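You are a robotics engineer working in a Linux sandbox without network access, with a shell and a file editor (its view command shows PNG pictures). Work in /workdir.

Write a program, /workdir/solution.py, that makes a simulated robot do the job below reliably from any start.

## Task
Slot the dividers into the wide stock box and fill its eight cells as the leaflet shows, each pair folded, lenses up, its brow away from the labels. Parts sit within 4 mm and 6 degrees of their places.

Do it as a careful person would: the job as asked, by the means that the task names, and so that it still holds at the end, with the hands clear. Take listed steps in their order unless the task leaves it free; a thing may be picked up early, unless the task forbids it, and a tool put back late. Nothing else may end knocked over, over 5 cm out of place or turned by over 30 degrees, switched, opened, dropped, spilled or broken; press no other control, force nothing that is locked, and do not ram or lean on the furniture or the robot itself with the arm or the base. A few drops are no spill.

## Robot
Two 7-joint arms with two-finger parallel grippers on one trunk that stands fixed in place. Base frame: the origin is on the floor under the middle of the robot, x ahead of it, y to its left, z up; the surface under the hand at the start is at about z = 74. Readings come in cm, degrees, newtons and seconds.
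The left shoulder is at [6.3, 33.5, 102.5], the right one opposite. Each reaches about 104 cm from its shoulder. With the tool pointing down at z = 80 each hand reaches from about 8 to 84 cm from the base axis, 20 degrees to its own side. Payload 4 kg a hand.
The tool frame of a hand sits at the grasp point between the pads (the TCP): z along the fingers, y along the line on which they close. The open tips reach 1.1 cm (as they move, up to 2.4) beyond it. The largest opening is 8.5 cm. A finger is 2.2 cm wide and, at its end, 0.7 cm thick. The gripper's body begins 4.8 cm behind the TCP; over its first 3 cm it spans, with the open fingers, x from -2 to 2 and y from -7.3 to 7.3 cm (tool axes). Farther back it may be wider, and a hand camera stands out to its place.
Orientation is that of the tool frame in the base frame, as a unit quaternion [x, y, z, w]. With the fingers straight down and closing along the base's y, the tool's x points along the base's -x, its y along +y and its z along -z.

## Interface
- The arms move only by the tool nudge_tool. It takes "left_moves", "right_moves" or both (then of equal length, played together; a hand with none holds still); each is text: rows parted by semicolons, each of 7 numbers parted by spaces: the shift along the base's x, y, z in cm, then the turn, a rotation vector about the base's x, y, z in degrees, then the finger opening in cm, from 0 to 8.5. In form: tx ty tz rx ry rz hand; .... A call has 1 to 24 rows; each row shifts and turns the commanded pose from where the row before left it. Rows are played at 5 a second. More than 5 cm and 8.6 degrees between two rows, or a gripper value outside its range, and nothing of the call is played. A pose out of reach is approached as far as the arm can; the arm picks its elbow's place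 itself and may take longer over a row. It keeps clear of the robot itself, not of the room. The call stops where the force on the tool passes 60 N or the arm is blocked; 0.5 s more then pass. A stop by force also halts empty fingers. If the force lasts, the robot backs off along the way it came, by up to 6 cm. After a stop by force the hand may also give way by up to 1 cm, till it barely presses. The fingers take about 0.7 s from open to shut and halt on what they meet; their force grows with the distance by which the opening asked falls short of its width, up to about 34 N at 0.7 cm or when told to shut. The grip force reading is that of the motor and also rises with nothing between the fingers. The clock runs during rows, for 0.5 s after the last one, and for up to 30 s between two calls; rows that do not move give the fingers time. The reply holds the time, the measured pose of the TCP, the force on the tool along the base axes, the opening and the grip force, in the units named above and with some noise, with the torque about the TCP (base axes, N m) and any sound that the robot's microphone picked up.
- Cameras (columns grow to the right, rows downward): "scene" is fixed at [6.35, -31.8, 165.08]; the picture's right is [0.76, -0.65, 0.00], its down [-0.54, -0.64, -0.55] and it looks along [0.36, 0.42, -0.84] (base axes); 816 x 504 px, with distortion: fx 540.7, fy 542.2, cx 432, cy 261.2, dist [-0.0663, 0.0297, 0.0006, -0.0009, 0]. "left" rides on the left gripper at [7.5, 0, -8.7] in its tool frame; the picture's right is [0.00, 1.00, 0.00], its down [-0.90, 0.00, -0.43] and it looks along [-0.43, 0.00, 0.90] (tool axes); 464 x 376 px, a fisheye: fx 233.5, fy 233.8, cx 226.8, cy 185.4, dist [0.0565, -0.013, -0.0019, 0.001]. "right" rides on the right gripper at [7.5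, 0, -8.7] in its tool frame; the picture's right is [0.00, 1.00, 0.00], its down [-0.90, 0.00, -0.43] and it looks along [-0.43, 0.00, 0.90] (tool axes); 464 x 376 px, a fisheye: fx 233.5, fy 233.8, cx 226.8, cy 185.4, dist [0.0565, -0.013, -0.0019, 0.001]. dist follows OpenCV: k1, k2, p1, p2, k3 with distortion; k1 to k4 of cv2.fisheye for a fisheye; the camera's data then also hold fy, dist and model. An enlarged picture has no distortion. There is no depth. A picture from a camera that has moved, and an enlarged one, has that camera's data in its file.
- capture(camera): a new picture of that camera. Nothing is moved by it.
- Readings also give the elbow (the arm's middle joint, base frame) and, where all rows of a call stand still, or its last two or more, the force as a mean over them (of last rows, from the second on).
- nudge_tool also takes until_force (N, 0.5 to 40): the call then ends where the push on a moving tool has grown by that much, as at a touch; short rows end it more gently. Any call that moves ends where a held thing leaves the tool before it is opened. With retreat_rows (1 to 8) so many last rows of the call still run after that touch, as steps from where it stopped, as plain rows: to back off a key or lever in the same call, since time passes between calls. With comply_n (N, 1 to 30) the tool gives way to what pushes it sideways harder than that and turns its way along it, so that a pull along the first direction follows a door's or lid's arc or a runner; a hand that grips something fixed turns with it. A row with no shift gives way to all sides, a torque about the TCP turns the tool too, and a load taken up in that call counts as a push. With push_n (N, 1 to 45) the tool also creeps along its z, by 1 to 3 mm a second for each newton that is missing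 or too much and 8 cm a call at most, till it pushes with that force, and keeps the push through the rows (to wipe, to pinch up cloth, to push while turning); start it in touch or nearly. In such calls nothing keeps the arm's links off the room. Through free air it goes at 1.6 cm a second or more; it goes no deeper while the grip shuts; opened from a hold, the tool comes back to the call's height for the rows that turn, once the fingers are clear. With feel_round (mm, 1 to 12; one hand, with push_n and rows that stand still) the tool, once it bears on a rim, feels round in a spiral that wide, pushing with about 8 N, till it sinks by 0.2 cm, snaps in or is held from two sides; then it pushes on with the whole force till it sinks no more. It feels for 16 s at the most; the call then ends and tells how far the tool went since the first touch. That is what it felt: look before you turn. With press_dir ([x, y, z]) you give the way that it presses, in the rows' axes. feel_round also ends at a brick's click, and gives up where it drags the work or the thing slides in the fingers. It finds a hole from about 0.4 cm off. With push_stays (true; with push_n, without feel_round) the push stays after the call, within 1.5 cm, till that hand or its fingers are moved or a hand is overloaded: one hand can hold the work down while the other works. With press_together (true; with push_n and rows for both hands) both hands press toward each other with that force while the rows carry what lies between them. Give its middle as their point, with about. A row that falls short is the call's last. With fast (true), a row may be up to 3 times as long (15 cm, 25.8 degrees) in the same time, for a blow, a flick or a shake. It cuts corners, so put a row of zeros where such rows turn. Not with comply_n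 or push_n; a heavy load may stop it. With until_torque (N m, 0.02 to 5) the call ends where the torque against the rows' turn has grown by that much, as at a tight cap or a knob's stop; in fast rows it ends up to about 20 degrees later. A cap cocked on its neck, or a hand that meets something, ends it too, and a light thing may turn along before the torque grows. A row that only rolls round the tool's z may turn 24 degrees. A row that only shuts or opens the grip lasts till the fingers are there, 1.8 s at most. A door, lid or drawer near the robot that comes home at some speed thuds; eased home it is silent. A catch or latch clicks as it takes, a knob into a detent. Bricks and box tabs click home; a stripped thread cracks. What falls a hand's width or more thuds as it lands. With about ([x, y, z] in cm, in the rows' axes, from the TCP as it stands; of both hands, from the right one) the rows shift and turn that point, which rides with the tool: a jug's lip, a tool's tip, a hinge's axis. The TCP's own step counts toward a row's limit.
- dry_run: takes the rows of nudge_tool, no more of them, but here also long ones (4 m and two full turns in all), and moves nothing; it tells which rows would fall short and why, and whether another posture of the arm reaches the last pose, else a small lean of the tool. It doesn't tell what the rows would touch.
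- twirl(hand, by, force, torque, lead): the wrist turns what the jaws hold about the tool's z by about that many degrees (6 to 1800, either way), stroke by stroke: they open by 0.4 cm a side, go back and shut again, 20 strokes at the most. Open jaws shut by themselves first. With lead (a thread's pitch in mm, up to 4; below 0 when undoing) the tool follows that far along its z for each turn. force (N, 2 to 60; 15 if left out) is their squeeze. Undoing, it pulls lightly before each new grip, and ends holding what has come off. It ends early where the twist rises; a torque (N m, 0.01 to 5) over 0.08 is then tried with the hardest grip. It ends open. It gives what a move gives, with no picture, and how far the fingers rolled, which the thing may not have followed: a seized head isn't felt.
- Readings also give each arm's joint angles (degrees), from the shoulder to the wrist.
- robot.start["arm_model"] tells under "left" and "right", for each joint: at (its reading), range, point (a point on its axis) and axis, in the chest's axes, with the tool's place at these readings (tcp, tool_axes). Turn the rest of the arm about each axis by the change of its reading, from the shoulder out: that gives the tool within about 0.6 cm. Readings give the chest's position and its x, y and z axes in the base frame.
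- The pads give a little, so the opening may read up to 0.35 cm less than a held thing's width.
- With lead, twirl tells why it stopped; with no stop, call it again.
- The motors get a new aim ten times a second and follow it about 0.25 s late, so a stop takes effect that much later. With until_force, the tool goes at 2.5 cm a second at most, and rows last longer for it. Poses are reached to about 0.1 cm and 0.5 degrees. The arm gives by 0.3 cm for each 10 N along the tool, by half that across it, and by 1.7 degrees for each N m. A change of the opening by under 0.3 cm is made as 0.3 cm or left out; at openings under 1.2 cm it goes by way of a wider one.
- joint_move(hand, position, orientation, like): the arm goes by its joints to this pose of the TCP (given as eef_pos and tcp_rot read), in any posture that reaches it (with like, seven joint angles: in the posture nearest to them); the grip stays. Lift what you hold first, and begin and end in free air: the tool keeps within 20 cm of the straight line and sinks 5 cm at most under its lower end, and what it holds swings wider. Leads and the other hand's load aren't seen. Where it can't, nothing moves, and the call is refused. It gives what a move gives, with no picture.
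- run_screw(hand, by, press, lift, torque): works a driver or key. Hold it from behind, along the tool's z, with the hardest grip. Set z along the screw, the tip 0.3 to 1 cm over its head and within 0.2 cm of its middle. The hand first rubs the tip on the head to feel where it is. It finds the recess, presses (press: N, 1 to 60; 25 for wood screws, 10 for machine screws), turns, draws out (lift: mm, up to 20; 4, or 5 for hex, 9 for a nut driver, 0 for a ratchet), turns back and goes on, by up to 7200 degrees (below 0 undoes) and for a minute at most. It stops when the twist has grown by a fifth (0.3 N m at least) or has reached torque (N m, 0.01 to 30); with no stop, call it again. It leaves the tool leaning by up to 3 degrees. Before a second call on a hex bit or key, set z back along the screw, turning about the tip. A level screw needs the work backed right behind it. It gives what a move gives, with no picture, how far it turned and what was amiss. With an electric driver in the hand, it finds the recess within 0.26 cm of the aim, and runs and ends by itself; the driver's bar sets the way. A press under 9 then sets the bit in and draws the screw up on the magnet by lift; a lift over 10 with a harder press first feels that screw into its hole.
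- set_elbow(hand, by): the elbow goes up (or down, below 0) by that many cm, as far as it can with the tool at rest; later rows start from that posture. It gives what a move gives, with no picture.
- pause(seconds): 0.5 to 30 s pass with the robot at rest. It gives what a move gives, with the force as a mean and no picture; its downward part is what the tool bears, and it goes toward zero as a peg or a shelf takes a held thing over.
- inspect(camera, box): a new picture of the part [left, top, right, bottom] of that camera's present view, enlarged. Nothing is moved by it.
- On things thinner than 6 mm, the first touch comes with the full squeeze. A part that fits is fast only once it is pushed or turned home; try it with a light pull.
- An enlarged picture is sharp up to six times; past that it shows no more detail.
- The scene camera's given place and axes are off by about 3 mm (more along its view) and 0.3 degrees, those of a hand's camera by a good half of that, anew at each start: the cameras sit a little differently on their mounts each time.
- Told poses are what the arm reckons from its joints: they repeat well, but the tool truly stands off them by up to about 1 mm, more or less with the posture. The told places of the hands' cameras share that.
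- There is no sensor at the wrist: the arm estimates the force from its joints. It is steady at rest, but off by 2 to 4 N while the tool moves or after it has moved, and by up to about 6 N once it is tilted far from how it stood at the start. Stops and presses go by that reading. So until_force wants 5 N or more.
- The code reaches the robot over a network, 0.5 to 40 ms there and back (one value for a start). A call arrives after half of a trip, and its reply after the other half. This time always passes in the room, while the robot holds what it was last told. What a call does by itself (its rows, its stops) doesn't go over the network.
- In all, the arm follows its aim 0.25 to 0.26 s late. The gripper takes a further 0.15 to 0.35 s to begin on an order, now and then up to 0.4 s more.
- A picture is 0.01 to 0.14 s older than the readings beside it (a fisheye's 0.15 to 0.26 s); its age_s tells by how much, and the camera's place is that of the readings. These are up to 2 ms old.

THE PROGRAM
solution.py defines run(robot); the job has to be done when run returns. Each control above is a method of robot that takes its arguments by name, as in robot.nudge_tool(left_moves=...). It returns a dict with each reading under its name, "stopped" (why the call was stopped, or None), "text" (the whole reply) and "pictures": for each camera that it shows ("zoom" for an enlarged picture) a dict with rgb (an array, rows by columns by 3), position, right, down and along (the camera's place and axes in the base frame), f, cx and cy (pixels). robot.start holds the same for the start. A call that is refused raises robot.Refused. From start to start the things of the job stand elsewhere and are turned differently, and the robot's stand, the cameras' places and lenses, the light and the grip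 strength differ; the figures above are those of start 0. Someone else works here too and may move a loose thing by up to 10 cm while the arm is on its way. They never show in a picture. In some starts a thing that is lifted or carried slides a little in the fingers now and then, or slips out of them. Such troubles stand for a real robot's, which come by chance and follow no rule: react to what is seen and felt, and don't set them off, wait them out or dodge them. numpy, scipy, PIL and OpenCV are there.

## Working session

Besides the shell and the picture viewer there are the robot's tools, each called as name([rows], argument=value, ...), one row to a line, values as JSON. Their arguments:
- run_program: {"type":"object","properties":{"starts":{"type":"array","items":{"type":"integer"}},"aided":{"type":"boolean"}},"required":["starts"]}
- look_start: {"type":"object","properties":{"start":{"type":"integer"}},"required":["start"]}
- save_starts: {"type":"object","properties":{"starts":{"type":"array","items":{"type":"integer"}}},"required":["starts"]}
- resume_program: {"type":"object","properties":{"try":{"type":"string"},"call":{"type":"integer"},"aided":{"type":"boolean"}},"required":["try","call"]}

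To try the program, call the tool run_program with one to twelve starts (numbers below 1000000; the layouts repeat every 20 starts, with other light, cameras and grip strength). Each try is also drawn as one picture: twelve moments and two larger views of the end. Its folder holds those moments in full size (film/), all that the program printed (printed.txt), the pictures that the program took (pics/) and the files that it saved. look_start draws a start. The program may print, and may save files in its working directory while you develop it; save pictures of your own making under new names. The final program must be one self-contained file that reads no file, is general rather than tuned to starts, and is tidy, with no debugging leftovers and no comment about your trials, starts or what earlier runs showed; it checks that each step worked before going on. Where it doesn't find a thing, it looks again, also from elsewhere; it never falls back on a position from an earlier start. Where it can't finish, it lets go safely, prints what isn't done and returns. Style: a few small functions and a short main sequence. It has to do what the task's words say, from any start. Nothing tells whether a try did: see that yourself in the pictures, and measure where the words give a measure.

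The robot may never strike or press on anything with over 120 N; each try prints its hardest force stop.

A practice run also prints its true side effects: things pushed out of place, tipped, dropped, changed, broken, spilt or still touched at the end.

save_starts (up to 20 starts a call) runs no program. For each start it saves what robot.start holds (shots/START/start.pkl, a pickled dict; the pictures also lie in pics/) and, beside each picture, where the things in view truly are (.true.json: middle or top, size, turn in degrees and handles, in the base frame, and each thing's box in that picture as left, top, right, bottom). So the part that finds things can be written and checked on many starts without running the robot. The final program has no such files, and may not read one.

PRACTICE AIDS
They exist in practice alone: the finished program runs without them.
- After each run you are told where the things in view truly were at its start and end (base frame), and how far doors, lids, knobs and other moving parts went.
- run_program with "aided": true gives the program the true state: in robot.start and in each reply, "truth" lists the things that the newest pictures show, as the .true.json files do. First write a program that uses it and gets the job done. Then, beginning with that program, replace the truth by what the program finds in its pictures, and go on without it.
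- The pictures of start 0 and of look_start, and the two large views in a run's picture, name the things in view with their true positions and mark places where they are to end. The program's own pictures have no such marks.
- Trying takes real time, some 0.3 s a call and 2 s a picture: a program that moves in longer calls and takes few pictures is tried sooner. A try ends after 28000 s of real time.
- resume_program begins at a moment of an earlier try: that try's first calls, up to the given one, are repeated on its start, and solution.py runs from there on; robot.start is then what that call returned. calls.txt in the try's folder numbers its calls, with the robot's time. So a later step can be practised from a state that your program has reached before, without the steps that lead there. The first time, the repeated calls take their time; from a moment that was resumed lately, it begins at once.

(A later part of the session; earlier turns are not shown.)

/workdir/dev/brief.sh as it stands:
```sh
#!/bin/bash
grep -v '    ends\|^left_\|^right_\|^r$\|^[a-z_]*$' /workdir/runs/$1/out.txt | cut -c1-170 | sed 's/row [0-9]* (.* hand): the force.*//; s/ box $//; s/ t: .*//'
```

run_program(starts=[71,62], aided=true)

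```text
start 71: the program ran to its end; ended at 264 s after 172 calls; force stops 0; side effects: none; picture: runs/021_start71/film.png
truly, at the start (base frame, cm): brown divider middle [58.0, -24.7, 77.0], turned 0.0 degrees; white divider middle [70.1, 13.7, 77.0], turned -90.0 degrees; brown divider middle [58.0, -28.2, 77.0], turned 0.0 degrees; white divider middle [73.2, 13.7, 77.0], turned -90.0 degrees; brown divider middle [58.0, -31.7, 77.0], turned 0.0 degrees; white divider middle [76.3, 13.7, 77.0], turned -90.0 degrees; red sunglasses middle [72.3, -13.1, 76.2], turned -94.0 degrees; yellow sunglasses middle [47.4, 40.5, 76.2], turned -94.0 degrees; green sunglasses middle [55.7, -13.1, 76.2], turned -96.0 degrees; blue sunglasses middle [64.0, 40.5, 76.2], turned -96.0 degrees; red reading glasses middle [82.7, 38.0, 75.3], turned 11.0 degrees; yellow reading glasses middle [64.1, -13.1, 76.2], turned -88.0 degrees; green reading glasses middle [55.8, 40.5, 76.2], turned -88.0 degrees; blue reading glasses middle [47.5, -13.1, 76.2], turned -85.0 degrees; right temple arm middle [47.9, -12.5, 75.7], turned to 87.6 degrees (shut 88.0, open 0.0); left temple arm middle [48.0, -13.5, 75.1], turned to 85.0 degrees (shut 85.0, open 0.0)
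truly, at the end (base frame, cm): brown divider middle [54.5, 27.9, 77.4], turned 1.0 degrees; white divider middle [48.8, 12.9, 77.4], turned -89.0 degrees; brown divider middle [54.7, 13.0, 77.4], turned 1.0 degrees; white divider middle [54.7, 13.0, 77.4], turned -89.0 degrees; brown divider middle [54.9, -1.9, 77.4], turned 1.0 degrees; white divider middle [60.6, 13.1, 77.4], turned -89.0 degrees; red sunglasses middle [72.3, -13.1, 76.2], turned -94.0 degrees; yellow sunglasses middle [47.4, 40.5, 76.2], turned -94.0 degrees; green sunglasses middle [55.7, -13.1, 76.2], turned -96.0 degrees; blue sunglasses middle [64.0, 40.5, 76.2], turned -96.0 degrees; red reading glasses middle [82.7, 38.0, 75.3], turned 11.0 degrees; yellow reading glasses middle [64.1, -13.1, 76.2], turned -88.0 degrees; green reading glasses middle [55.7, 40.5, 76.2], turned -88.0 degrees; blue reading glasses middle [47.5, -13.1, 76.2], turned -85.0 degrees; wide stock box middle [54.7, 13.0, 76.6], turned -89.0 degrees; stock box board middle [60.0, 8.5, 75.0], turned -90.0 degrees
truly, parts that move: right temple arm turns from 88 (shut) to 0 (open) degrees: 87.6 at the start, 87.6 to 87.6 on the way, 87.6 at the end; left temple arm turns from 85 (shut) to 0 (open) degrees: 85 at the start, 85 to 85 on the way, 85 at the end; right temple arm turns from 88 (shut) to 0 (open) degrees: 87.6 at the start, 87.6 to 87.6 on the way, 87.6 at the end; right temple arm turns from 88 (shut) to 0 (open) degrees: 87.6 at the start, 87.6 to 87.6 on the way, 87.6 at the end; right temple arm turns from 88 (shut) to 0 (open) degrees: 87.6 at the start, 87.6 to 87.6 on the way, 87.6 at the end; right temple arm turns from 88 (shut) to 0 (open) degrees: 87.6 at the start, 87.6 to 87.6 on the way, 87.6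 at the end; left temple arm turns from 85 (shut) to 0 (open) degrees: 85 at the start, 85 to 85 on the way, 85 at the end; left temple arm turns from 85 (shut) to 0 (open) degrees: 85 at the start, 85 to 85 on the way, 85 at the end

start 62: the program ran to its end; ended at 279 s after 181 calls; force stops 0; side effects: none; picture: runs/021_start62/film.png
truly, at the start (base frame, cm): brown divider middle [38.0, -34.7, 77.0], turned 0.0 degrees; white divider middle [50.1, 3.7, 77.0], turned -90.0 degrees; brown divider middle [38.0, -38.2, 77.0], turned 0.0 degrees; white divider middle [53.2, 3.7, 77.0], turned -90.0 degrees; brown divider middle [38.0, -41.7, 77.0], turned 0.0 degrees; white divider middle [56.3, 3.7, 77.0], turned -90.0 degrees; red sunglasses middle [52.3, -23.1, 76.2], turned -94.0 degrees; yellow sunglasses middle [27.4, 30.5, 76.2], turned -94.0 degrees; green sunglasses middle [35.7, -23.1, 76.2], turned -96.0 degrees; blue sunglasses middle [44.0, 30.5, 76.2], turned -96.0 degrees; red reading glasses middle [52.4, 30.5, 76.2], turned -85.0 degrees; yellow reading glasses middle [44.1, -23.1, 76.2], turned -88.0 degrees; green reading glasses middle [35.8, 30.5, 76.2], turned -88.0 degrees; blue reading glasses middle [27.5, -23.1, 76.2], turned -85.0 degrees; right temple arm middle [44.6, -22.5, 75.7], turned to 87.6 degrees (shut 88.0, open 0.0); left temple arm middle [44.6, -23.5, 75.1], turned to 85.0 degrees (shut 85.0, open 0.0)
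truly, at the end (base frame, cm): brown divider middle [34.9, 17.7, 77.4], turned -1.0 degrees; white divider middle [28.8, 2.9, 77.4], turned -91.0 degrees; brown divider middle [34.8, 2.9, 77.4], turned -1.0 degrees; white divider middle [34.7, 2.9, 77.4], turned -91.0 degrees; brown divider middle [34.6, -12.0, 77.4], turned -1.0 degrees; white divider middle [40.7, 2.7, 77.4], turned -91.0 degrees; red sunglasses middle [52.3, -23.1, 76.2], turned -94.0 degrees; yellow sunglasses middle [27.4, 30.5, 76.2], turned -94.0 degrees; green sunglasses middle [35.7, -23.1, 76.2], turned -96.0 degrees; blue sunglasses middle [44.0, 30.5, 76.2], turned -96.0 degrees; red reading glasses middle [52.4, 30.5, 76.2], turned -85.0 degrees; yellow reading glasses middle [44.1, -23.1, 76.2], turned -88.0 degrees; green reading glasses middle [35.8, 30.5, 76.2], turned -88.0 degrees; blue reading glasses middle [27.5, -23.1, 76.2], turned -85.0 degrees; wide stock box middle [34.7, 2.9, 76.6], turned -91.0 degrees; stock box board middle [40.0, -1.5, 75.0], turned -90.0 degrees
truly, parts that move: right temple arm turns from 88 (shut) to 0 (open) degrees: 87.6 at the start, 87.6 to 87.6 on the way, 87.6 at the end; left temple arm turns from 85 (shut) to 0 (open) degrees: 85 at the start, 85 to 85 on the way, 85 at the end; right temple arm turns from 88 (shut) to 0 (open) degrees: 87.6 at the start, 87.6 to 87.6 on the way, 87.6 at the end; right temple arm turns from 88 (shut) to 0 (open) degrees: 87.6 at the start, 87.6 to 87.6 on the way, 87.6 at the end; right temple arm turns from 88 (shut) to 0 (open) degrees: 87.6 at the start, 87.6 to 87.6 on the way, 87.6 at the end; right temple arm turns from 88 (shut) to 0 (open) degrees: 87.6 at the start, 87.6 to 87.6 on the way,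 87.6 at the end; right temple arm turns from 88 (shut) to 0 (open) degrees: 87.6 at the start, 87.6 to 87.6 on the way, 87.6 at the end; left temple arm turns from 85 (shut) to 0 (open) degrees: 85 at the start, 85 to 85 on the way, 85 at the end
```

```bash
cd /workdir; for s in 71 62; do echo "#### $s"; dev/brief.sh 021_start$s | grep -v 'plan\|stop call' | cut -c1-150 | awk '$1>60'; done
```

```text
#### 71
  64.7   divider at [2.62 -38.54 0.70] yaw -0.2 pitch -0.0 from rough [-1.38 -0.04 0.00] err [-0.17 0.04 0.16] true top 79.1 tilt 0
  74.6   SPOIL (0, -0.25, 0.8)
  91.9   divider at [0.16 14.89 0.69] yaw 0.0 pitch 0.2 from rough [0.00 -0.05 -0.46] err [-0.19 -0.04 0.54] true top 79.5 tilt 0
  91.9 == brown divider middle call 57
  98.2   divider at [2.39 -41.63 0.71] yaw -0.7 pitch -0.0 from rough [-1.34 0.04 0.03] err [-0.22 -0.05 0.13] true top 79.1 tilt 0
 107.5   SPOIL (0, -0.3, 0.7)
 125.4   divider at [0.44 -0.22 0.69] yaw 0.2 pitch -0.0 from rough [0.00 0.05 -0.47] err [-0.37 -0.03 0.49] true top 79.5 tilt 0 box [-0.08 0.25 -0.0
 125.4 == brown divider right call 77
 132.5   divider at [2.38 -45.26 0.71] yaw -1.2 pitch -0.0 from rough [-0.32 0.13 0.09] err [-0.14 -0.03 0.08] true top 79.1 tilt 0
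 141.4   SPOIL (-0.25, 0.2, -0.9)
 146.3     feel left 2.27 w 0.32
 146.3 right brown divider: it did not go down
 154.8     feel left 0.72 w 0.28
 165.8   divider at [3.14 -44.94 0.71] yaw -0.1 pitch 0.0 from rough [-0.04 -0.05 0.08] err [-0.20 0.02 0.00] true top 79.1 tilt 0
 185.6   divider at [0.11 -14.89 0.92] yaw -0.1 pitch 0.1 from rough [0.00 -0.18 -0.19] err [-0.27 0.00 0.23] true top 79.5 tilt 0
 185.6 == white divider near call 117
 197.3   divider at [15.42 0.47 0.70] yaw -89.6 pitch -0.0 from rough [2.35 -0.15 -0.11] err [-0.12 -0.04 0.16] true top 79.1 tilt 0 box [0.02 0.11 -0
 205.7   SPOIL (-0.35, 0, 0.4)
 210.4     feel left 0.21 w 0.32
 216.5   divider at [-6.00 -0.09 1.05] yaw -89.8 pitch -0.0 from rough [0.00 0.21 0.05] err [-0.03 -0.16 0.14] true top 79.5 tilt 0 box [0.16 0.07 -0.
 216.5 == white divider middle call 136
 220.6   divider at [18.63 0.44 0.70] yaw -89.8 pitch -0.0 from rough [0.47 -0.01 -0.04] err [-0.16 -0.09 0.09] true top 79.1 tilt 0
 229.1   SPOIL (0, -0.45, 0)
 233.9     feel left 0.18 w 0.28
 239.9   divider at [0.03 -0.01 1.15] yaw -90.0 pitch -0.0 from rough [0.00 0.15 0.05] err [-0.07 -0.17 0.05] true top 79.5 tilt 0 box [0.05 -0.05 -0.
 239.9 == white divider far call 154
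 243.8   divider at [21.81 0.89 0.69] yaw -90.0 pitch -0.0 from rough [-0.40 -0.15 -0.05] err [-0.19 -0.05 0.09] true top 79.1 tilt 0
 252.4   SPOIL (0.2, 0.3, 0.6)
 263.6   divider at [6.00 -0.13 1.20] yaw -89.9 pitch -0.0 from rough [-0.00 0.16 -0.03] err [-0.16 -0.13 0.04] true top 79.5 tilt 0 box [0.03 0.00 -0
 263.6 TIME CAP
 263.6 real 338 cpu 13 calls 172 pics 50 elbow 31
#### 62
  64.8   divider at [2.53 -38.53 0.70] yaw -0.4 pitch -0.0 from rough [0.03 0.07 0.00] err [-0.13 -0.01 0.13] true top 79.1 tilt 0
  74.8   SPOIL (0, -0.25, 0.8)
  85.9   divider at [0.18 14.91 0.63] yaw 0.1 pitch -0.0 from rough [0.00 0.28 -0.43] err [-0.17 -0.01 0.52] true top 79.5 tilt 0
  85.9 == brown divider middle call 55
  91.6   divider at [2.31 -41.97 0.70] yaw -0.6 pitch -0.0 from rough [-2.98 0.03 0.07] err [-0.02 -0.06 0.06] true top 79.1 tilt 0
 101.0   SPOIL (0, -0.3, 0.7)
 106.2     feel left 0.18 w 0.29
 112.7   divider at [0.09 -0.03 0.82] yaw 0.1 pitch -0.1 from rough [-0.00 0.10 -0.30] err [-0.09 -0.13 0.35] true top 79.5 tilt 0 box [0.10 0.16 -0.0
 112.7 == brown divider right call 73
 117.9   divider at [2.11 -45.50 0.71] yaw -0.9 pitch -0.0 from rough [-0.07 0.17 0.06] err [-0.03 -0.00 0.07] true top 79.1 tilt 0
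 124.4 right brown divider: the right hand was stopped on its way
 135.6   divider at [2.01 -45.52 0.71] yaw -1.2 pitch -0.0 from rough [-0.08 0.01 0.09] err [-0.05 -0.02 -0.02] true top 79.1 tilt 0
 144.7   SPOIL (0.25, 0.2, -0.9)
 149.6     feel left 2.44 w 0.32
 149.6 right brown divider: it did not go down
 158.1     feel left 0.68 w 0.29
 169.6   divider at [3.97 -44.86 0.71] yaw 0.9 pitch -0.0 from rough [0.21 0.05 -0.06] err [-0.06 0.03 0.05] true top 79.1 tilt 0
 195.5   divider at [0.09 -14.89 0.98] yaw -0.3 pitch -0.1 from rough [-0.00 0.05 -0.28] err [-0.15 0.07 0.18] true top 79.5 tilt 0
 195.5 == white divider near call 125
 204.3   divider at [15.25 0.56 0.70] yaw -88.9 pitch -0.0 from rough [-1.15 -0.01 0.04] err [-0.01 -0.03 0.01] true top 79.1 tilt 0 box [0.07 0.03 -0
 206.7     set_elbow left [-13 49 -62 93 38 56 34] -> [9 35 -20 94 -1 47 67]
 215.3   SPOIL (-0.35, 0, 0.4)
 221.1     feel left 0.20 w 0.32
 228.9   divider at [-6.02 0.04 1.32] yaw -89.9 pitch 0.1 from rough [0.00 0.01 0.19] err [0.09 -0.05 -0.12] true top 79.5 tilt 0 box [0.07 0.05 -0.10
 228.9 == white divider middle call 145
 231.4     box support 0.58 locate_divider 43
 233.4   divider at [18.66 0.71 0.70] yaw -88.9 pitch -0.0 from rough [0.73 -0.09 -0.05] err [0.04 -0.14 0.10] true top 79.1 tilt 0
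 242.1   SPOIL (0, -0.45, 0)
 246.9     feel left 0.20 w 0.29
 255.0   divider at [0.02 0.00 1.27] yaw -89.9 pitch -0.1 from rough [0.00 0.02 0.14] err [0.07 -0.08 -0.06] true top 79.5 tilt 0 box [0.06 0.07 -0.12
 255.0 == white divider far call 163
 257.1     box support 0.39 locate_divider 48
 259.1   divider at [21.71 1.34 0.70] yaw -89.0 pitch -0.0 from rough [0.61 -0.14 -0.06] err [0.18 -0.09 0.12] true top 79.1 tilt 0
 266.9   SPOIL (0.2, 0.3, 0.6)
 271.7     feel left 0.15 w 0.29
 279.2   divider at [5.94 0.21 1.13] yaw -89.9 pitch 0.0 from rough [-0.00 -0.01 0.02] err [0.34 -0.05 0.05] true top 79.5 tilt 0 box [0.11 -0.00 -0.0
 279.2 TIME CAP
 279.2 real 350 cpu 13 calls 181 pics 53 elbow 38
```

```bash
cd /workdir; ls; ls dev src; wc -l src/*; cat dev/build.sh
```

```text
dev
pics
runs
shots
solution.py
src
start0
dev:
aided.py
brief.sh
build.sh
cal.pkl
cdata.pkl
cdata.py
com.py
core.py
debug.py
dv.py
e1.py
fault_aim.py
gdata.pkl
gdata.py
geo.py
gl.py
gmodel.pkl
gmodel2.pkl
lib0.py
logs.py
mont.py
pdata.pkl
pdata.py
plan.py
s1.py
s2.py
show.py
src_019
surveys.pkl
t1.py
t10.py
t11.py
t12.py
t13.py
t14.py
t15.py
t16.py
t17.py
t18.py
t19.py
t2.py
t20.py
t21.py
t22.py
t23.py
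t24.py
t25.py
t26.py
t27.py
t28.py
t29.py
t3.py
t30.py
t31.py
t32.py
t33.py
t34.py
t35.py
t36.py
t4.py
t5.py
t6.py
t7.py
t8.py
t9.py
vis.py

src:
a_geometry.py
b_vision.py
c_robot.py
d_steps.py
  125 src/a_geometry.py
  326 src/b_vision.py
  255 src/c_robot.py
  355 src/d_steps.py
 1061 total
#!/bin/bash
cd /workdir
cat src/a_geometry.py src/b_vision.py src/c_robot.py src/d_steps.py > solution.py
[ "$1" = debug ] && sed "/^#FAULT/r dev/${2:-none}.py" dev/debug.py >> solution.py
python -m pyflakes solution.py 2>/dev/null; python -c "import ast;ast.parse(open('/workdir/solution.py').read())"; wc -l solution.py
```

```bash
cd /workdir; cat src/a_geometry.py src/b_vision.py
```

```text
"""Slots the dividers into the wide stock box and fills its eight cells as the leaflet shows.

Lengths are in cm and angles in degrees; a pose is a 4 x 4 matrix in the base frame.
"""
from collections import namedtuple
from contextlib import suppress
from functools import lru_cache
from itertools import count, product

import cv2
import numpy as np
from scipy import ndimage
from scipy.optimize import least_squares
from scipy.spatial import cKDTree
from scipy.spatial.transform import Rotation

inv, norm = np.linalg.inv, np.linalg.norm


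class Failed(Exception):
    """A step did not work out."""


# ---------------------------------------------------------------- geometry

def frame(x=0.0, y=0.0, z=0.0, yaw=0.0, pitch=0.0, roll=0.0):
    T = np.eye(4)
    T[:3, :3] = Rotation.from_euler('ZYX', [yaw, pitch, roll], degrees=True).as_matrix()
    T[:3, 3] = x, y, z
    return T


def offset(v):
    """The pose given by a shift and a rotation vector."""
    T = frame(*v[:3])
    T[:3, :3] = Rotation.from_rotvec(v[3:], degrees=True).as_matrix()
    return T


def difference(A, B):
    """Shift and rotation vector of B in the axes of A."""
    T = inv(A) @ B
    return np.r_[T[:3, 3], Rotation.from_matrix(T[:3, :3]).as_rotvec(degrees=True)]


def apply(T, points):
    return np.asarray(points, float) @ T[:3, :3].T + T[:3, 3]


def up(T, height):
    return frame(z=height) @ T


def yaw_of(T):
    """The heading of a pose, taken from its y axis so that it holds for any pitch."""
    return np.degrees(np.arctan2(-T[0, 1], T[1, 1]))


def pitch_of(T):
    return np.degrees(np.arctan2(-T[2, 0], T[2, 2]))


def unit(v):
    return v / (norm(v, axis=-1, keepdims=True) + 1e-12)


# ---------------------------------------------------------------- the kit
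# The box's frame lies in the middle of its rim: x away from the labels, which face the robot, y to the left.
# A divider's frame lies in the middle of its top edge, x along it.
# A pair's frame has x toward the brow and z out of the lenses.

TABLE, RIM_OVER_TABLE, RIM_OVER_BOARD, BOX_DEPTH = 74.0, 4.4, 3.5, 3.1
DIVIDER_HEIGHT, DIVIDER_LENGTH = 4.2, {'brown': 23.9, 'white': 32.9}
SEATS = {**{('brown', place): frame(0, y, 1.1) for place, y in (('left', 14.9), ('middle', 0), ('right', -14.9))},
         **{('white', place): frame(x, 0, 1.1, 90) for place, x in (('near', -5.9), ('middle', 0), ('far', 5.9))}}
ROWS = {'blue': 8.85, 'green': 2.95, 'yellow': -2.95, 'red': -8.85}
COLUMNS = {'sunglasses': 7.45, 'reading glasses': -7.45}
RESTING, PAIR_HEIGHT = frame(roll=4.5), 1.3
CELLS = {(colour, kind): frame(ROWS[colour], COLUMNS[kind], PAIR_HEIGHT - BOX_DEPTH) @ RESTING
         for kind in COLUMNS for colour in ROWS}
DOWN = frame(roll=180)


def in_box(box, T):
    return np.all(abs((inv(box) @ T)[:2, 3]) < (13, 19.5))


def stripe(start, end, width, normal=(0, 0, 1)):
    """Pieces of a thin face (or of an edge, at width 0): rows of middle, half span, direction across and width."""
    start, span = np.array(start, float), np.subtract(end, start)
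    n = max(1, round(norm(span)))
    return np.array([[*start + span * (i + 0.5) / n, *span * 0.4 / n, *unit(np.cross(span, normal)), width]
                     for i in range(n)])


def wire(scale):
    """A folded pair as a chain of balls: rows of x, y, z, radius and whether it belongs to the front."""
    scale = np.array([scale, 1, 1, 1])
    rim = [(1.35, 5.87, .32, .27), (.05, 5.89, .32, .17), (-1.24, 5.53, .31, .16), (-1.9, 4.77, .36, .16),
           (-2.08, 3.37, .46, .16), (-1.89, 1.92, .55, .16), (-1.16, 1.21, .57, .16), (0, .92, .57, .17),
           (1.28, .96, .64, .28), (1.98, 1.76, .6, .31), (2.1, 3.5, .52, .31), (1.97, 5, .36, .32)]
    front = [[(1.42, 6.77, -.12, .26), *rim, rim[0]], [(.66, .85, .57, .19), (1.02, 0, .67, .28)]]
    temples = [[(1.48, 6.59, -.46, .23), (1.38, .57, -.56, .19), (.8, -2.66, -.61, .16), (-1.3, -5.6, -.61, .17)],
               [(1.53, -6.53, -.52, .24), (1.41, -.45, -1.05, .17), (.8, 2.56, -1.44, .14), (-1.34, 5.53, -1.65, .2)]]
    lines = [line * scale * [1, side, 1, 1] for line in front for side in (1, -1)]
    lines += [np.r_[line[:2] * scale, line[2:]] for line in temples]
    return np.array([[*ball, i < 4] for i, line in enumerate(lines) for a, b in zip(line, line[1:])
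                     for ball in np.linspace(a, b, round(norm(b - a) / 0.12), endpoint=False)])


WIRES = {'sunglasses': wire(1.0), 'reading glasses': wire(0.79)}
LENSES = np.array([[x, y * side, 0.4] for x, y, side in product((-0.7, 0, 0.7), (2.4, 3.4, 4.4), (1, -1))])
RIM = np.vstack([stripe([x, -16, 0], [x, 16, 0], 0.7) for x in (-12, 12)] +
                [stripe([-11, y, 0], [11, y, 0], 0.3) for y in (-16.72, 16.72)])
TOPS = {seat: stripe(*apply(T, np.outer([-0.45, 0.45], [DIVIDER_LENGTH[seat[0]], 0, 0])), 0.3)
        for seat, T in SEATS.items()}
PADS = np.vstack([stripe(np.multiply(a, [1, s, 1]), np.multiply(b, [1, s, 1]), 0, n) for s in (1, -1) for a, b, n in (
    ([0.96, 4.45, 1.1], [0.96, 4.6, 1.1], (0, 0, 1)), ([0.96, 4.6, 1.1], [0.96, 4.75, 1.1], (0, 0, 1)),
    ([-0.8, 4.23, 1.1], [0.7, 4.23, 1.1], (0, 0, 1)), ([-1.08, 4.25, -1.0], [-1.08, 4.23, 0.7], (1, 0, 0)))])


WALLS = np.vstack([np.linspace((x, -16.7, top - z), (x, 16.7, top - z), 90) for z in (0.15, 1.4, 2.6, 3.6)
                   for x, top in ((-12, 0), (-11.8, 0), (-5.9, 1.1), (0, 1.1), (5.9, 1.1), (11.8, 0), (12, 0))] +
                  [np.linspace((-12, y, top - z), (12, y, top - z), 70) for z in (0.15, 1.4, 2.6, 3.6)
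                   for y, top in ((-16.7, 0), (-14.9, 1.1), (0, 1.1), (14.9, 1.1), (16.7, 0))])
# ---------------------------------------------------------------- pictures

# Half the outline of the shut and of the open gripper, where its camera sees it on the tool's yz plane.
SHUT = np.array([(0, -4.2), (0, -4.2), (0, -2.2), (0, 1), (0, 4.1), (1.1, 4.1), (1.7, -.1), (3.4, -.7), (7.6, -5.7), (9, -11)])
OPEN = np.array([(0, -4.2), (2.8, -4.2), (3.8, -3.3), (3.9, 0), (4.9, 2.5), (5.8, 2.5), (6.8, -1.7), (8.9, -2.6), (9.1, -6.6),
                 (9, -11)])


class View:
    """A fisheye picture with the pose of its camera and a mask of what the gripper leaves clear."""

    def __init__(self, picture, tool, mount, opening):
        self.camera, self.eye = tool @ mount, (tool @ mount)[:3, 3]
        self.focus = np.array([picture['f'], picture['fy']])
        self.centre = np.array([picture['cx'], picture['cy']]) - 0.5
        self.bend = [*picture['dist'][::-1], 1]
        self.log = np.log(cv2.GaussianBlur(np.asarray(picture['rgb'], np.float32), (0, 0), 0.6) + 8)
        half = SHUT + (OPEN - SHUT) * (max(opening, 0) / 8.5) ** np.array([1, 2.5])
        gripper = self.project(apply(tool, np.insert(np.r_[half, half[::-1] * [-1, 1]], 0, 0, axis=1)))
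        clear = np.zeros(self.log.shape[:2], np.float32)
        cv2.circle(clear, self.centre.astype(int).tolist(), int(1.1 * self.focus[0]), 1, -1)
        self.clear = cv2.erode(cv2.fillPoly(clear, [gripper.round().astype(np.int32)], 0), np.ones((5, 5)))

    def project(self, points):
        p = apply(inv(self.camera), points)
        r = norm(p[..., :2], axis=-1, keepdims=True) + 1e-9
        angle = np.arctan2(r, p[..., 2:])
        return p[..., :2] / r * angle * np.polyval(self.bend, angle ** 2) * self.focus + self.centre

    def rays(self, pixels):
        p = (pixels - self.centre) / self.focus
        table = np.linspace(0, 1.5, 300)
        angle = np.interp(norm(p, axis=1, keepdims=True), table * np.polyval(self.bend, table ** 2), table)
        return np.c_[unit(p) * np.sin(angle), np.cos(angle)] @ self.camera[:3, :3].T

    def ground(self, rays, z):
        return self.eye + rays[:, :3] * (z - self.eye[2]) / np.minimum(rays[:, 2:3], -0.05)

    def sample(self, image, points):
        pixels = self.project(points).astype(np.float32).reshape(len(points), -1, 2)
        return cv2.remap(image, pixels, None, cv2.INTER_LINEAR).reshape(points.shape[:-1] + image.shape[2:])

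    def shows(self, points):
        return self.sample(self.clear, points) > 0.9

    @lru_cache(16)
    def tint(self, colour, least=0.25):
        """Mask of the pixels that have this frame colour, without its blur into the dark."""
        u, v = self.log[..., 0] - self.log[..., 1], self.log[..., 1] - self.log[..., 2]
        light, clipped, cool = self.log.max(2), self.log[..., 0] > 5.45, 0.4 * cv2.blur(v, (41, 41)).clip(0) - v
        tests = {'red': (u, u - 0.8 * v), 'yellow': (v - 1.3 * u, 4 * u + clipped), 'blue': (cool, cool - 0.3 * u),
                 'green': (0.7 * v - 0.85 * u, 4 * v, 0.25 - 2.5 * u - clipped)}[colour]
        light = light * (np.min(tests, axis=0) > least)
        return (light > np.maximum(cv2.dilate(light, np.ones((3, 3))) - 0.5 / (4 * least), 3.7)).astype(np.float32)


# ---------------------------------------------------------------- seeing the box and the dividers

STEP = 0.025


def cross_sections(view, T, model, shifts):
    """The colours across each piece of a model, and whether the picture shows them."""
    points = apply(T, model[:, None, None, :3] + model[:, None, None, 6:9] * shifts[:, None, None] +
                   model[:, None, None, 3:6] * np.linspace(-1, 1, 5)[:, None])
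    return view.sample(view.log, points).mean(2), view.shows(points).all(2)


def stripe_response(view, T, model, reach):
    """How much each piece looks like the middle of a lit top face, for sideways shifts up to reach."""
    n, pad = int(reach / STEP), 24
    shifts = np.arange(-n - pad, n + pad + 1) * STEP
    colour, shown = cross_sections(view, T, model, shifts)
    edge = norm(np.roll(colour, -2, 1) - np.roll(colour, 2, 1), axis=2) * shown
    light, half = colour.mean(2), np.round(model[:, 9:] / 2 / STEP).astype(int)

    def at(image, shift):
        return np.take_along_axis(image, np.arange(pad, pad + 2 * n + 1) + shift, 1)
    lit = at(light, 0 * half) > np.minimum(at(light, -half - 5), at(light, half + 5))
    return np.sqrt(at(edge, -half) * at(edge, half)) * lit, shifts[pad:-pad]


def brink_response(view, T, model, reach, side):
    """The same for a view from one side: the top is lighter than the face and differs from what lies behind."""
    shifts = np.arange(-int(reach / STEP), int(reach / STEP) + 1) * STEP
    (behind, _), (rear, _), (top, shown), (face, _), (lower, _) = (
        cross_sections(view, T, model, shifts + side * y) for y in (-0.23, -0.07, 0.09, 0.21, 0.5))
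    steps = np.minimum((top - face).mean(2), (top - lower).mean(2)), abs(rear - behind).mean(2) - 0.01
    return 0.8 * np.clip(steps, 0, 0.15).sum(0) * shown, shifts


def match_stripes(view, T, model, reach):
    """Model points, the pixels at which they show, and weighted picture directions across their stripes."""
    response, shifts = stripe_response(view, T, model, reach)
    best, peak = response.argmax(1), response.max(1)
    good = (peak > 0.04) & (best > 0) & (best < len(shifts) - 1)
    if not good.any():
        return np.zeros((1, 3)), np.zeros((1, 2)), np.zeros((1, 2))
    near = (np.maximum(response - 0.7 * peak[:, None], 0) * (abs(shifts - shifts[best, None]) < 0.13))[good]
    model = model[good]
    seen = model[:, :3] + model[:, 6:9] * (near @ shifts / near.sum(1))[:, None]
    pixels, along, across = (view.project(apply(T, seen + 0.1 * d)) for d in (0, model[:, 3:6], model[:, 6:9]))
    normal = unit(along - pixels)[:, ::-1] * [1, -1]
    per_cm = 10 * abs(((across - pixels) * normal).sum(1))
    return model[:, :3], pixels, normal * (np.minimum(peak[good] / 0.12, 1) / np.maximum(per_cm, 10))[:, None]


def fit_stripes(view, T, model, spread, reaches):
    """The pose near T at which a model of thin faces best explains the picture."""
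    v, spread = np.zeros(6), np.array(spread)
    for reach in reaches:
        points, pixels, normal = match_stripes(view, T @ offset(v * spread), model, reach)

        def misfit(v):
            r = ((view.project(apply(T @ offset(v * spread), points)) - pixels) * normal).sum(1) / (0.13 * reach)
            return np.r_[np.sign(r) * np.sqrt(2 * np.log1p(r * r / 2)), v]
        v = least_squares(misfit, np.zeros(6), max_nfev=30, xtol=1e-4, ftol=1e-4).x
    return T @ offset(v * spread)


def camera_from_pads(view, tool):
    """The camera's true pose, from where it sees the wide-open finger pads against a light ground."""
    ground = np.median(view.sample(view.log, apply(tool, [[0, y, 1.1] for y in range(-3, 4)]))[:, 0])
    view.log, view.clear[:] = np.maximum(view.log[..., [0, 0, 0]], ground - 0.4), 1
    seen = fit_stripes(view, tool, PADS, [0.22] * 3 + [0.1] * 3, (0.8, 0.3, 0.15))
    return tool @ inv(seen) @ view.camera


def fit_box(view, T, tops, reaches=(0.6, 0.3, 0.2), rise=0.1):
    """The share of the visible rim that is confirmed, and the pose of the box with these tops of walls and dividers."""
    T = fit_stripes(view, T, tops, [1, 1, rise, 0.01, 0.01, 3], reaches)
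    confirmed = stripe_response(view, T, RIM, 0.12)[0].max(1) > 0.05
    return confirmed.sum() / max(view.shows(apply(T, RIM[:, :3])).sum(), 0.4 * len(RIM)), T


def plan_view(view, T, half, step):
    """The picture laid flat on the xy plane of T, rows along x; the last channel tells where it shows that plane."""
    x, y = np.meshgrid(*[np.arange(-half, half + step / 2, step)] * 2, indexing='ij')
    return view.sample(np.dstack([view.log, view.clear]), apply(T, np.stack([x, y, 0 * x], -1)))


def turned(plan, angle):
    """A plan view in axes that are turned by this angle about its middle."""
    middle = (len(plan) - 1) / 2
    return cv2.warpAffine(plan, cv2.getRotationMatrix2D((middle, middle), -angle, 1), plan.shape[:2])


def ridges(plan, gap, slack):
    """From 0 to 1: how much a plan view is lighter than on both sides, this many pixels away along y."""
    light, shown = plan[..., 0] + plan[..., 1] + plan[..., 2], plan[..., 3] > 0.9
    sides = np.maximum(np.roll(light, gap, 1), np.roll(light, -gap, 1))
    shown = shown & np.roll(shown, gap, 1) & np.roll(shown, -gap, 1)
    return cv2.dilate(np.clip((light - sides) / 0.36, 0, 1) * shown, np.ones((1, slack)))


def search_box(view, around, tops):
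    """Like fit_box, from afar: looks for four light wall tops round a warm-coloured floor."""
    half, step = 45, 0.2
    whole, found = plan_view(view, around, half, step), []
    for yaw in np.arange(-39, 40, 1.5):
        plan = turned(whole, yaw)
        sides = cv2.blur(ridges(plan, 3, 5), (1, 110))
        ends = cv2.blur(ridges(plan.transpose(1, 0, 2), 4, 5).T, (160, 1))
        warm = np.clip(plan[..., 0] - plan[..., 2], 0, 0.5) * plan[..., 3]
        beside = cv2.blur(warm, (40, 110))
        score = (np.roll(sides, 84, 1) + np.roll(sides, -84, 1) + np.roll(ends, 60, 0) + np.roll(ends, -60, 0) +
                 6 * (cv2.blur(warm, (160, 110)) - np.maximum(np.roll(beside, 120, 1), np.roll(beside, -120, 1))))
        x, y = np.array(np.unravel_index(score.argmax(), score.shape)) * step - half
        found.append((score.max(), around @ frame(yaw=yaw) @ frame(x, y)))
    T = best_of(found)[1]
    return best_of(fit_box(view, T @ frame(y=y), tops, (0.9, 0.5, 0.25), 0.3) for y in (0, -1.4, 1.4))


def search_dividers(views, box, kind):
    """Rough poses of dividers that stand beside the box, the clearest first: light lines on which two views agree."""
    half, step, length, least = 60, 0.1, DIVIDER_LENGTH[kind], 0.35 if kind == 'brown' else 0.6
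    around = box @ frame(z=DIVIDER_HEIGHT - RIM_OVER_BOARD, yaw=yaw_of(SEATS[kind, 'middle']))
    plans, found, n = [plan_view(view, around, half, step) for view in views], [], round(length / step)
    for yaw in np.arange(-6, 7, 1.5):
        once = twice = np.float32(0)
        for lines in (ridges(turned(plan, yaw), 4, 3) for plan in plans):
            once, twice = np.maximum(once, lines), np.maximum(twice, np.minimum(once, lines))
        beyond = cv2.blur(twice, (1, 30))
        score = cv2.blur(twice, (1, n)) - 0.25 * (np.roll(beyond, n // 2 + 18, 0) + np.roll(beyond, -n // 2 - 18, 0))
        for peak in np.argwhere((score > least) & (score == cv2.dilate(score, np.ones((n, 15))))):
            found.append((score[tuple(peak)], around @ frame(yaw=yaw) @ frame(*peak * step - half)))
    kept = []
    for _, T in sorted(found, key=lambda f: -f[0]):
        beside = not any(in_box(box, T @ frame(x)) for x in (-length / 4, length / 4))
        if beside and all(norm(difference(K, T)[:2] / [length, 2]) > 1 for K in kept):
            kept.append(T)
    return kept


def sight_plane(view, T, length, low, high):
    """The plane through the camera and a divider's top, sought from y = low to high, by preference at T."""
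    model = stripe([length / 2, 0, 0], [-length / 2, 0, 0], 0.3)
    aside, reach = apply(inv(T), view.eye)[1], max(-low, high)
    response, shifts = (stripe_response(view, T, model, reach) if abs(aside) < 4 else
                        brink_response(view, T, model, reach, np.sign(aside)))
    a, b = (ends.ravel() for ends in np.meshgrid(*[np.flatnonzero((shifts >= low) & (shifts <= high))] * 2))
    columns = np.round(a[:, None] + (b - a)[:, None] * (model[:, 0] / length + 0.5)).astype(int)
    lines = np.tanh(response / 0.2)[np.arange(len(model)), columns]
    best = (lines.sum(1) * np.exp(-np.maximum(abs(shifts[a]), abs(shifts[b])).clip(0.3) / 2)).argmax()
    if np.sum(lines[best] > 0.2) < 0.65 * max(view.shows(apply(T, model[:, :3])).sum(), 0.5 * length):
        raise Failed('no divider to be seen there')
    ends = apply(T, [[-length / 2, shifts[a[best]], 0], [length / 2, shifts[b[best]], 0]])
    normal = unit(np.cross(*(ends - view.eye)))
    return np.r_[normal, -normal @ view.eye]


def divider_in_planes(T, length, planes):
    """The pose of a divider near T whose top lies in both planes."""
    local = np.array(planes) @ T
    ends = apply(T, [[x, *np.linalg.solve(local[:, 1:3], -local[:, 3] - local[:, 0] * x)]
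                     for x in (-length / 2, length / 2)])
    x, y, z = unit(ends[1] - ends[0])
    return frame(*ends.mean(0), np.degrees(np.arctan2(y, x)), -np.degrees(np.arcsin(z)))


def divider_shift(view, T, length):
    """How far a divider lies along the x of T, from the upright edge at which its top and its face end."""
    x, face = np.arange(-4, 4, STEP), 0.15 * np.sign(apply(inv(T), view.eye)[1])
    points = apply(T, [[(length / 2 + shift, face * (depth > 0), -depth) for depth in (0, 0.45, 1, 1.6)] for shift in x])
    slope = ndimage.gaussian_filter1d(view.sample(view.log, points), 3, axis=0, order=1) / STEP
    edge = norm(slope, axis=2) * view.shows(points)
    clarity = np.tanh(edge / 0.5).mean(1) * np.exp(-(x / 3) ** 2)
    if clarity.max() < 0.22:
        raise Failed('its end does not show')
    edge = edge.mean(1) * (abs(x - x[clarity.argmax()]) < 0.5)
    return np.average(x, weights=np.maximum(edge - 0.6 * edge.max(), 0))


# ---------------------------------------------------------------- seeing the glasses

def best_of(scored):
    return max(scored, key=lambda item: item[0], default=(0, None))


@lru_cache(16)
def outline(view, colour):
    """The border of all that has this colour: rows of a ray and the outward direction across it."""
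    mask = view.tint(colour)
    border = np.r_[np.argwhere(np.diff(mask, axis=0)) + [0.5, 0], np.argwhere(np.diff(mask, axis=1)) + [0, 0.5]]
    slopes = [ndimage.map_coordinates(s, border.T, order=1) for s in np.gradient(cv2.GaussianBlur(mask, (0, 0), 1))]
    rays = view.rays(border[:, ::-1])
    return np.c_[rays, unit(view.rays((border - unit(np.transpose(slopes)))[:, ::-1]) - rays)]


def wire_gaps(view, border, T, balls):
    """For each border ray: the ball that would make it, the outward direction, the gap that way and the distance."""
    eye, rays, out = apply(inv(T), view.eye), border[:, :3] @ T[:3, :3], border[:, 3:] @ T[:3, :3]
    near = cKDTree(unit(balls[:, :3] - eye)).query(rays - out * 0.22 / norm(eye), 6)[1]
    aside = balls[near, :3] + balls[near, 3:4] * out[:, None] - eye
    aside -= (aside * rays[:, None]).sum(2, keepdims=True) * rays[:, None]
    best = np.arange(len(rays)), norm(aside, axis=2).argmin(1)
    return balls[near[best], :3], out, (aside[best] * out).sum(1), norm(aside[best], axis=1)


def unhidden(balls, eye):
    """The balls of a pair without those of the temples that lie behind its lenses."""
    if eye[2] < 3:
        return balls
    x, y, _ = (eye + (balls[:, :3] - eye) * (eye[2] - 0.4) / (eye[2] - balls[:, 2:3])).T
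    return balls[(balls[:, 4] > 0) | (abs(x) > balls[:, 0].max()) | (abs(y) > 6) | (abs(y) < 0.9)]


def fit_pair(views, name, T, spread, reach):
    """A score from 0 to 1 and the pose near T at which the pair follows the border of its colour in these views."""
    sights, balls = [], WIRES[name[1]]
    for view in views:
        border = outline(view, name[0])
        border = border[wire_gaps(view, border, T, balls)[3] < 1.5 * reach]
        if len(border) < 60:
            return 0, T
        sights.append((view, border[::len(border) // 500 + 1], unhidden(balls, apply(inv(T), view.eye))))
    v, prior = np.zeros(6), np.diag(np.array(spread, float) ** -2)
    for near in np.maximum(reach * 0.8 ** np.arange(14), 0.2):
        found = [wire_gaps(view, border, T @ offset(v), shown) for view, border, shown in sights]
        points, out, gap, distance = map(np.concatenate, zip(*found))
        slope = np.c_[out, np.radians(np.cross(points, out))]
        weight = 200 / len(gap) / near ** 2 / (1 + (distance / near) ** 4)
        v -= 1.3 * np.linalg.solve(prior + slope.T @ (slope * weight[:, None]), prior @ v + slope.T @ (gap * weight))
    T = T @ offset(v)
    return min(pair_score(view, border, name, T) for view, border, _ in sights), T


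def pair_score(view, border, name, T):
    """How well a pair of this colour and kind at T explains the picture; lenses down needs clear evidence."""
    (colour, kind), balls = name, WIRES[name[1]]
    explained = np.mean(np.exp(-(wire_gaps(view, border, T, balls)[3] / 0.25) ** 2))
    front = apply(T, balls[balls[:, 4] > 0, :3])
    covered = view.sample(view.tint(colour, 0.1), front)
    covered = covered.sum() / max(np.maximum(view.shows(front), covered).sum(), 0.6 * len(front))
    dark = np.mean(view.sample(view.log, apply(T, LENSES)).max(1) < 3.9)
    doubt = 0.4 if abs(unit(view.eye - T[:3, 3]) @ T[:3, 2]) > 0.5 else 0.8
    lenses = (1 if (dark > 0.3) == (kind == 'sunglasses') else doubt) * (1 if T[2, 2] > -0.5 else 0.85)
    return explained * covered * lenses


def pair_guesses(view, border, z):
    """Poses to start from, for each patch of the border that is about as long as a pair."""
    points = view.ground(border, z)[:, :2]
    points = points[norm(points - view.eye[:2], axis=1) < 32]
    cells = tuple(np.round((points - view.eye[:2]) / 0.4).astype(int).T + 82)
    grid = np.zeros((165, 165), bool)
    grid[cells] = True
    labels = ndimage.label(ndimage.binary_dilation(grid))[0][cells]
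    for patch in (points[labels == label] for label in np.flatnonzero(np.bincount(labels) > 60)):
        axes = np.linalg.eigh(np.cov(patch.T))[1]
        low, high = np.percentile(patch @ axes, [1, 99], axis=0)
        if 8 < high[1] - low[1] < 18:
            yaw = np.degrees(np.arctan2(axes[1, 0], axes[0, 0]))
            for flip, pitch in product((0, 180), (0, 66, 180, -70)):
                yield frame(*axes @ (low + high) / 2, z, yaw + flip, pitch) @ RESTING


def search_pair(view, name, z, *starts):
    """Like fit_pair, for the best of all that the view shows at about this height."""
    score, T = best_of(fit_pair([view], name, T, [1.5, 1.5, 1, 5, 20, 10], 1.5)
                       for T in (*starts, *pair_guesses(view, outline(view, name[0]), z)))
    if not score:
        return 0, None
    level = abs(pitch_of(T)) < 17
    T = T @ frame(pitch=-pitch_of(T) * level)
    return fit_pair([view], name, T, [0.5, 0.5, 0.5, 3, 0.5 if level else 10, 5], 0.5)
```

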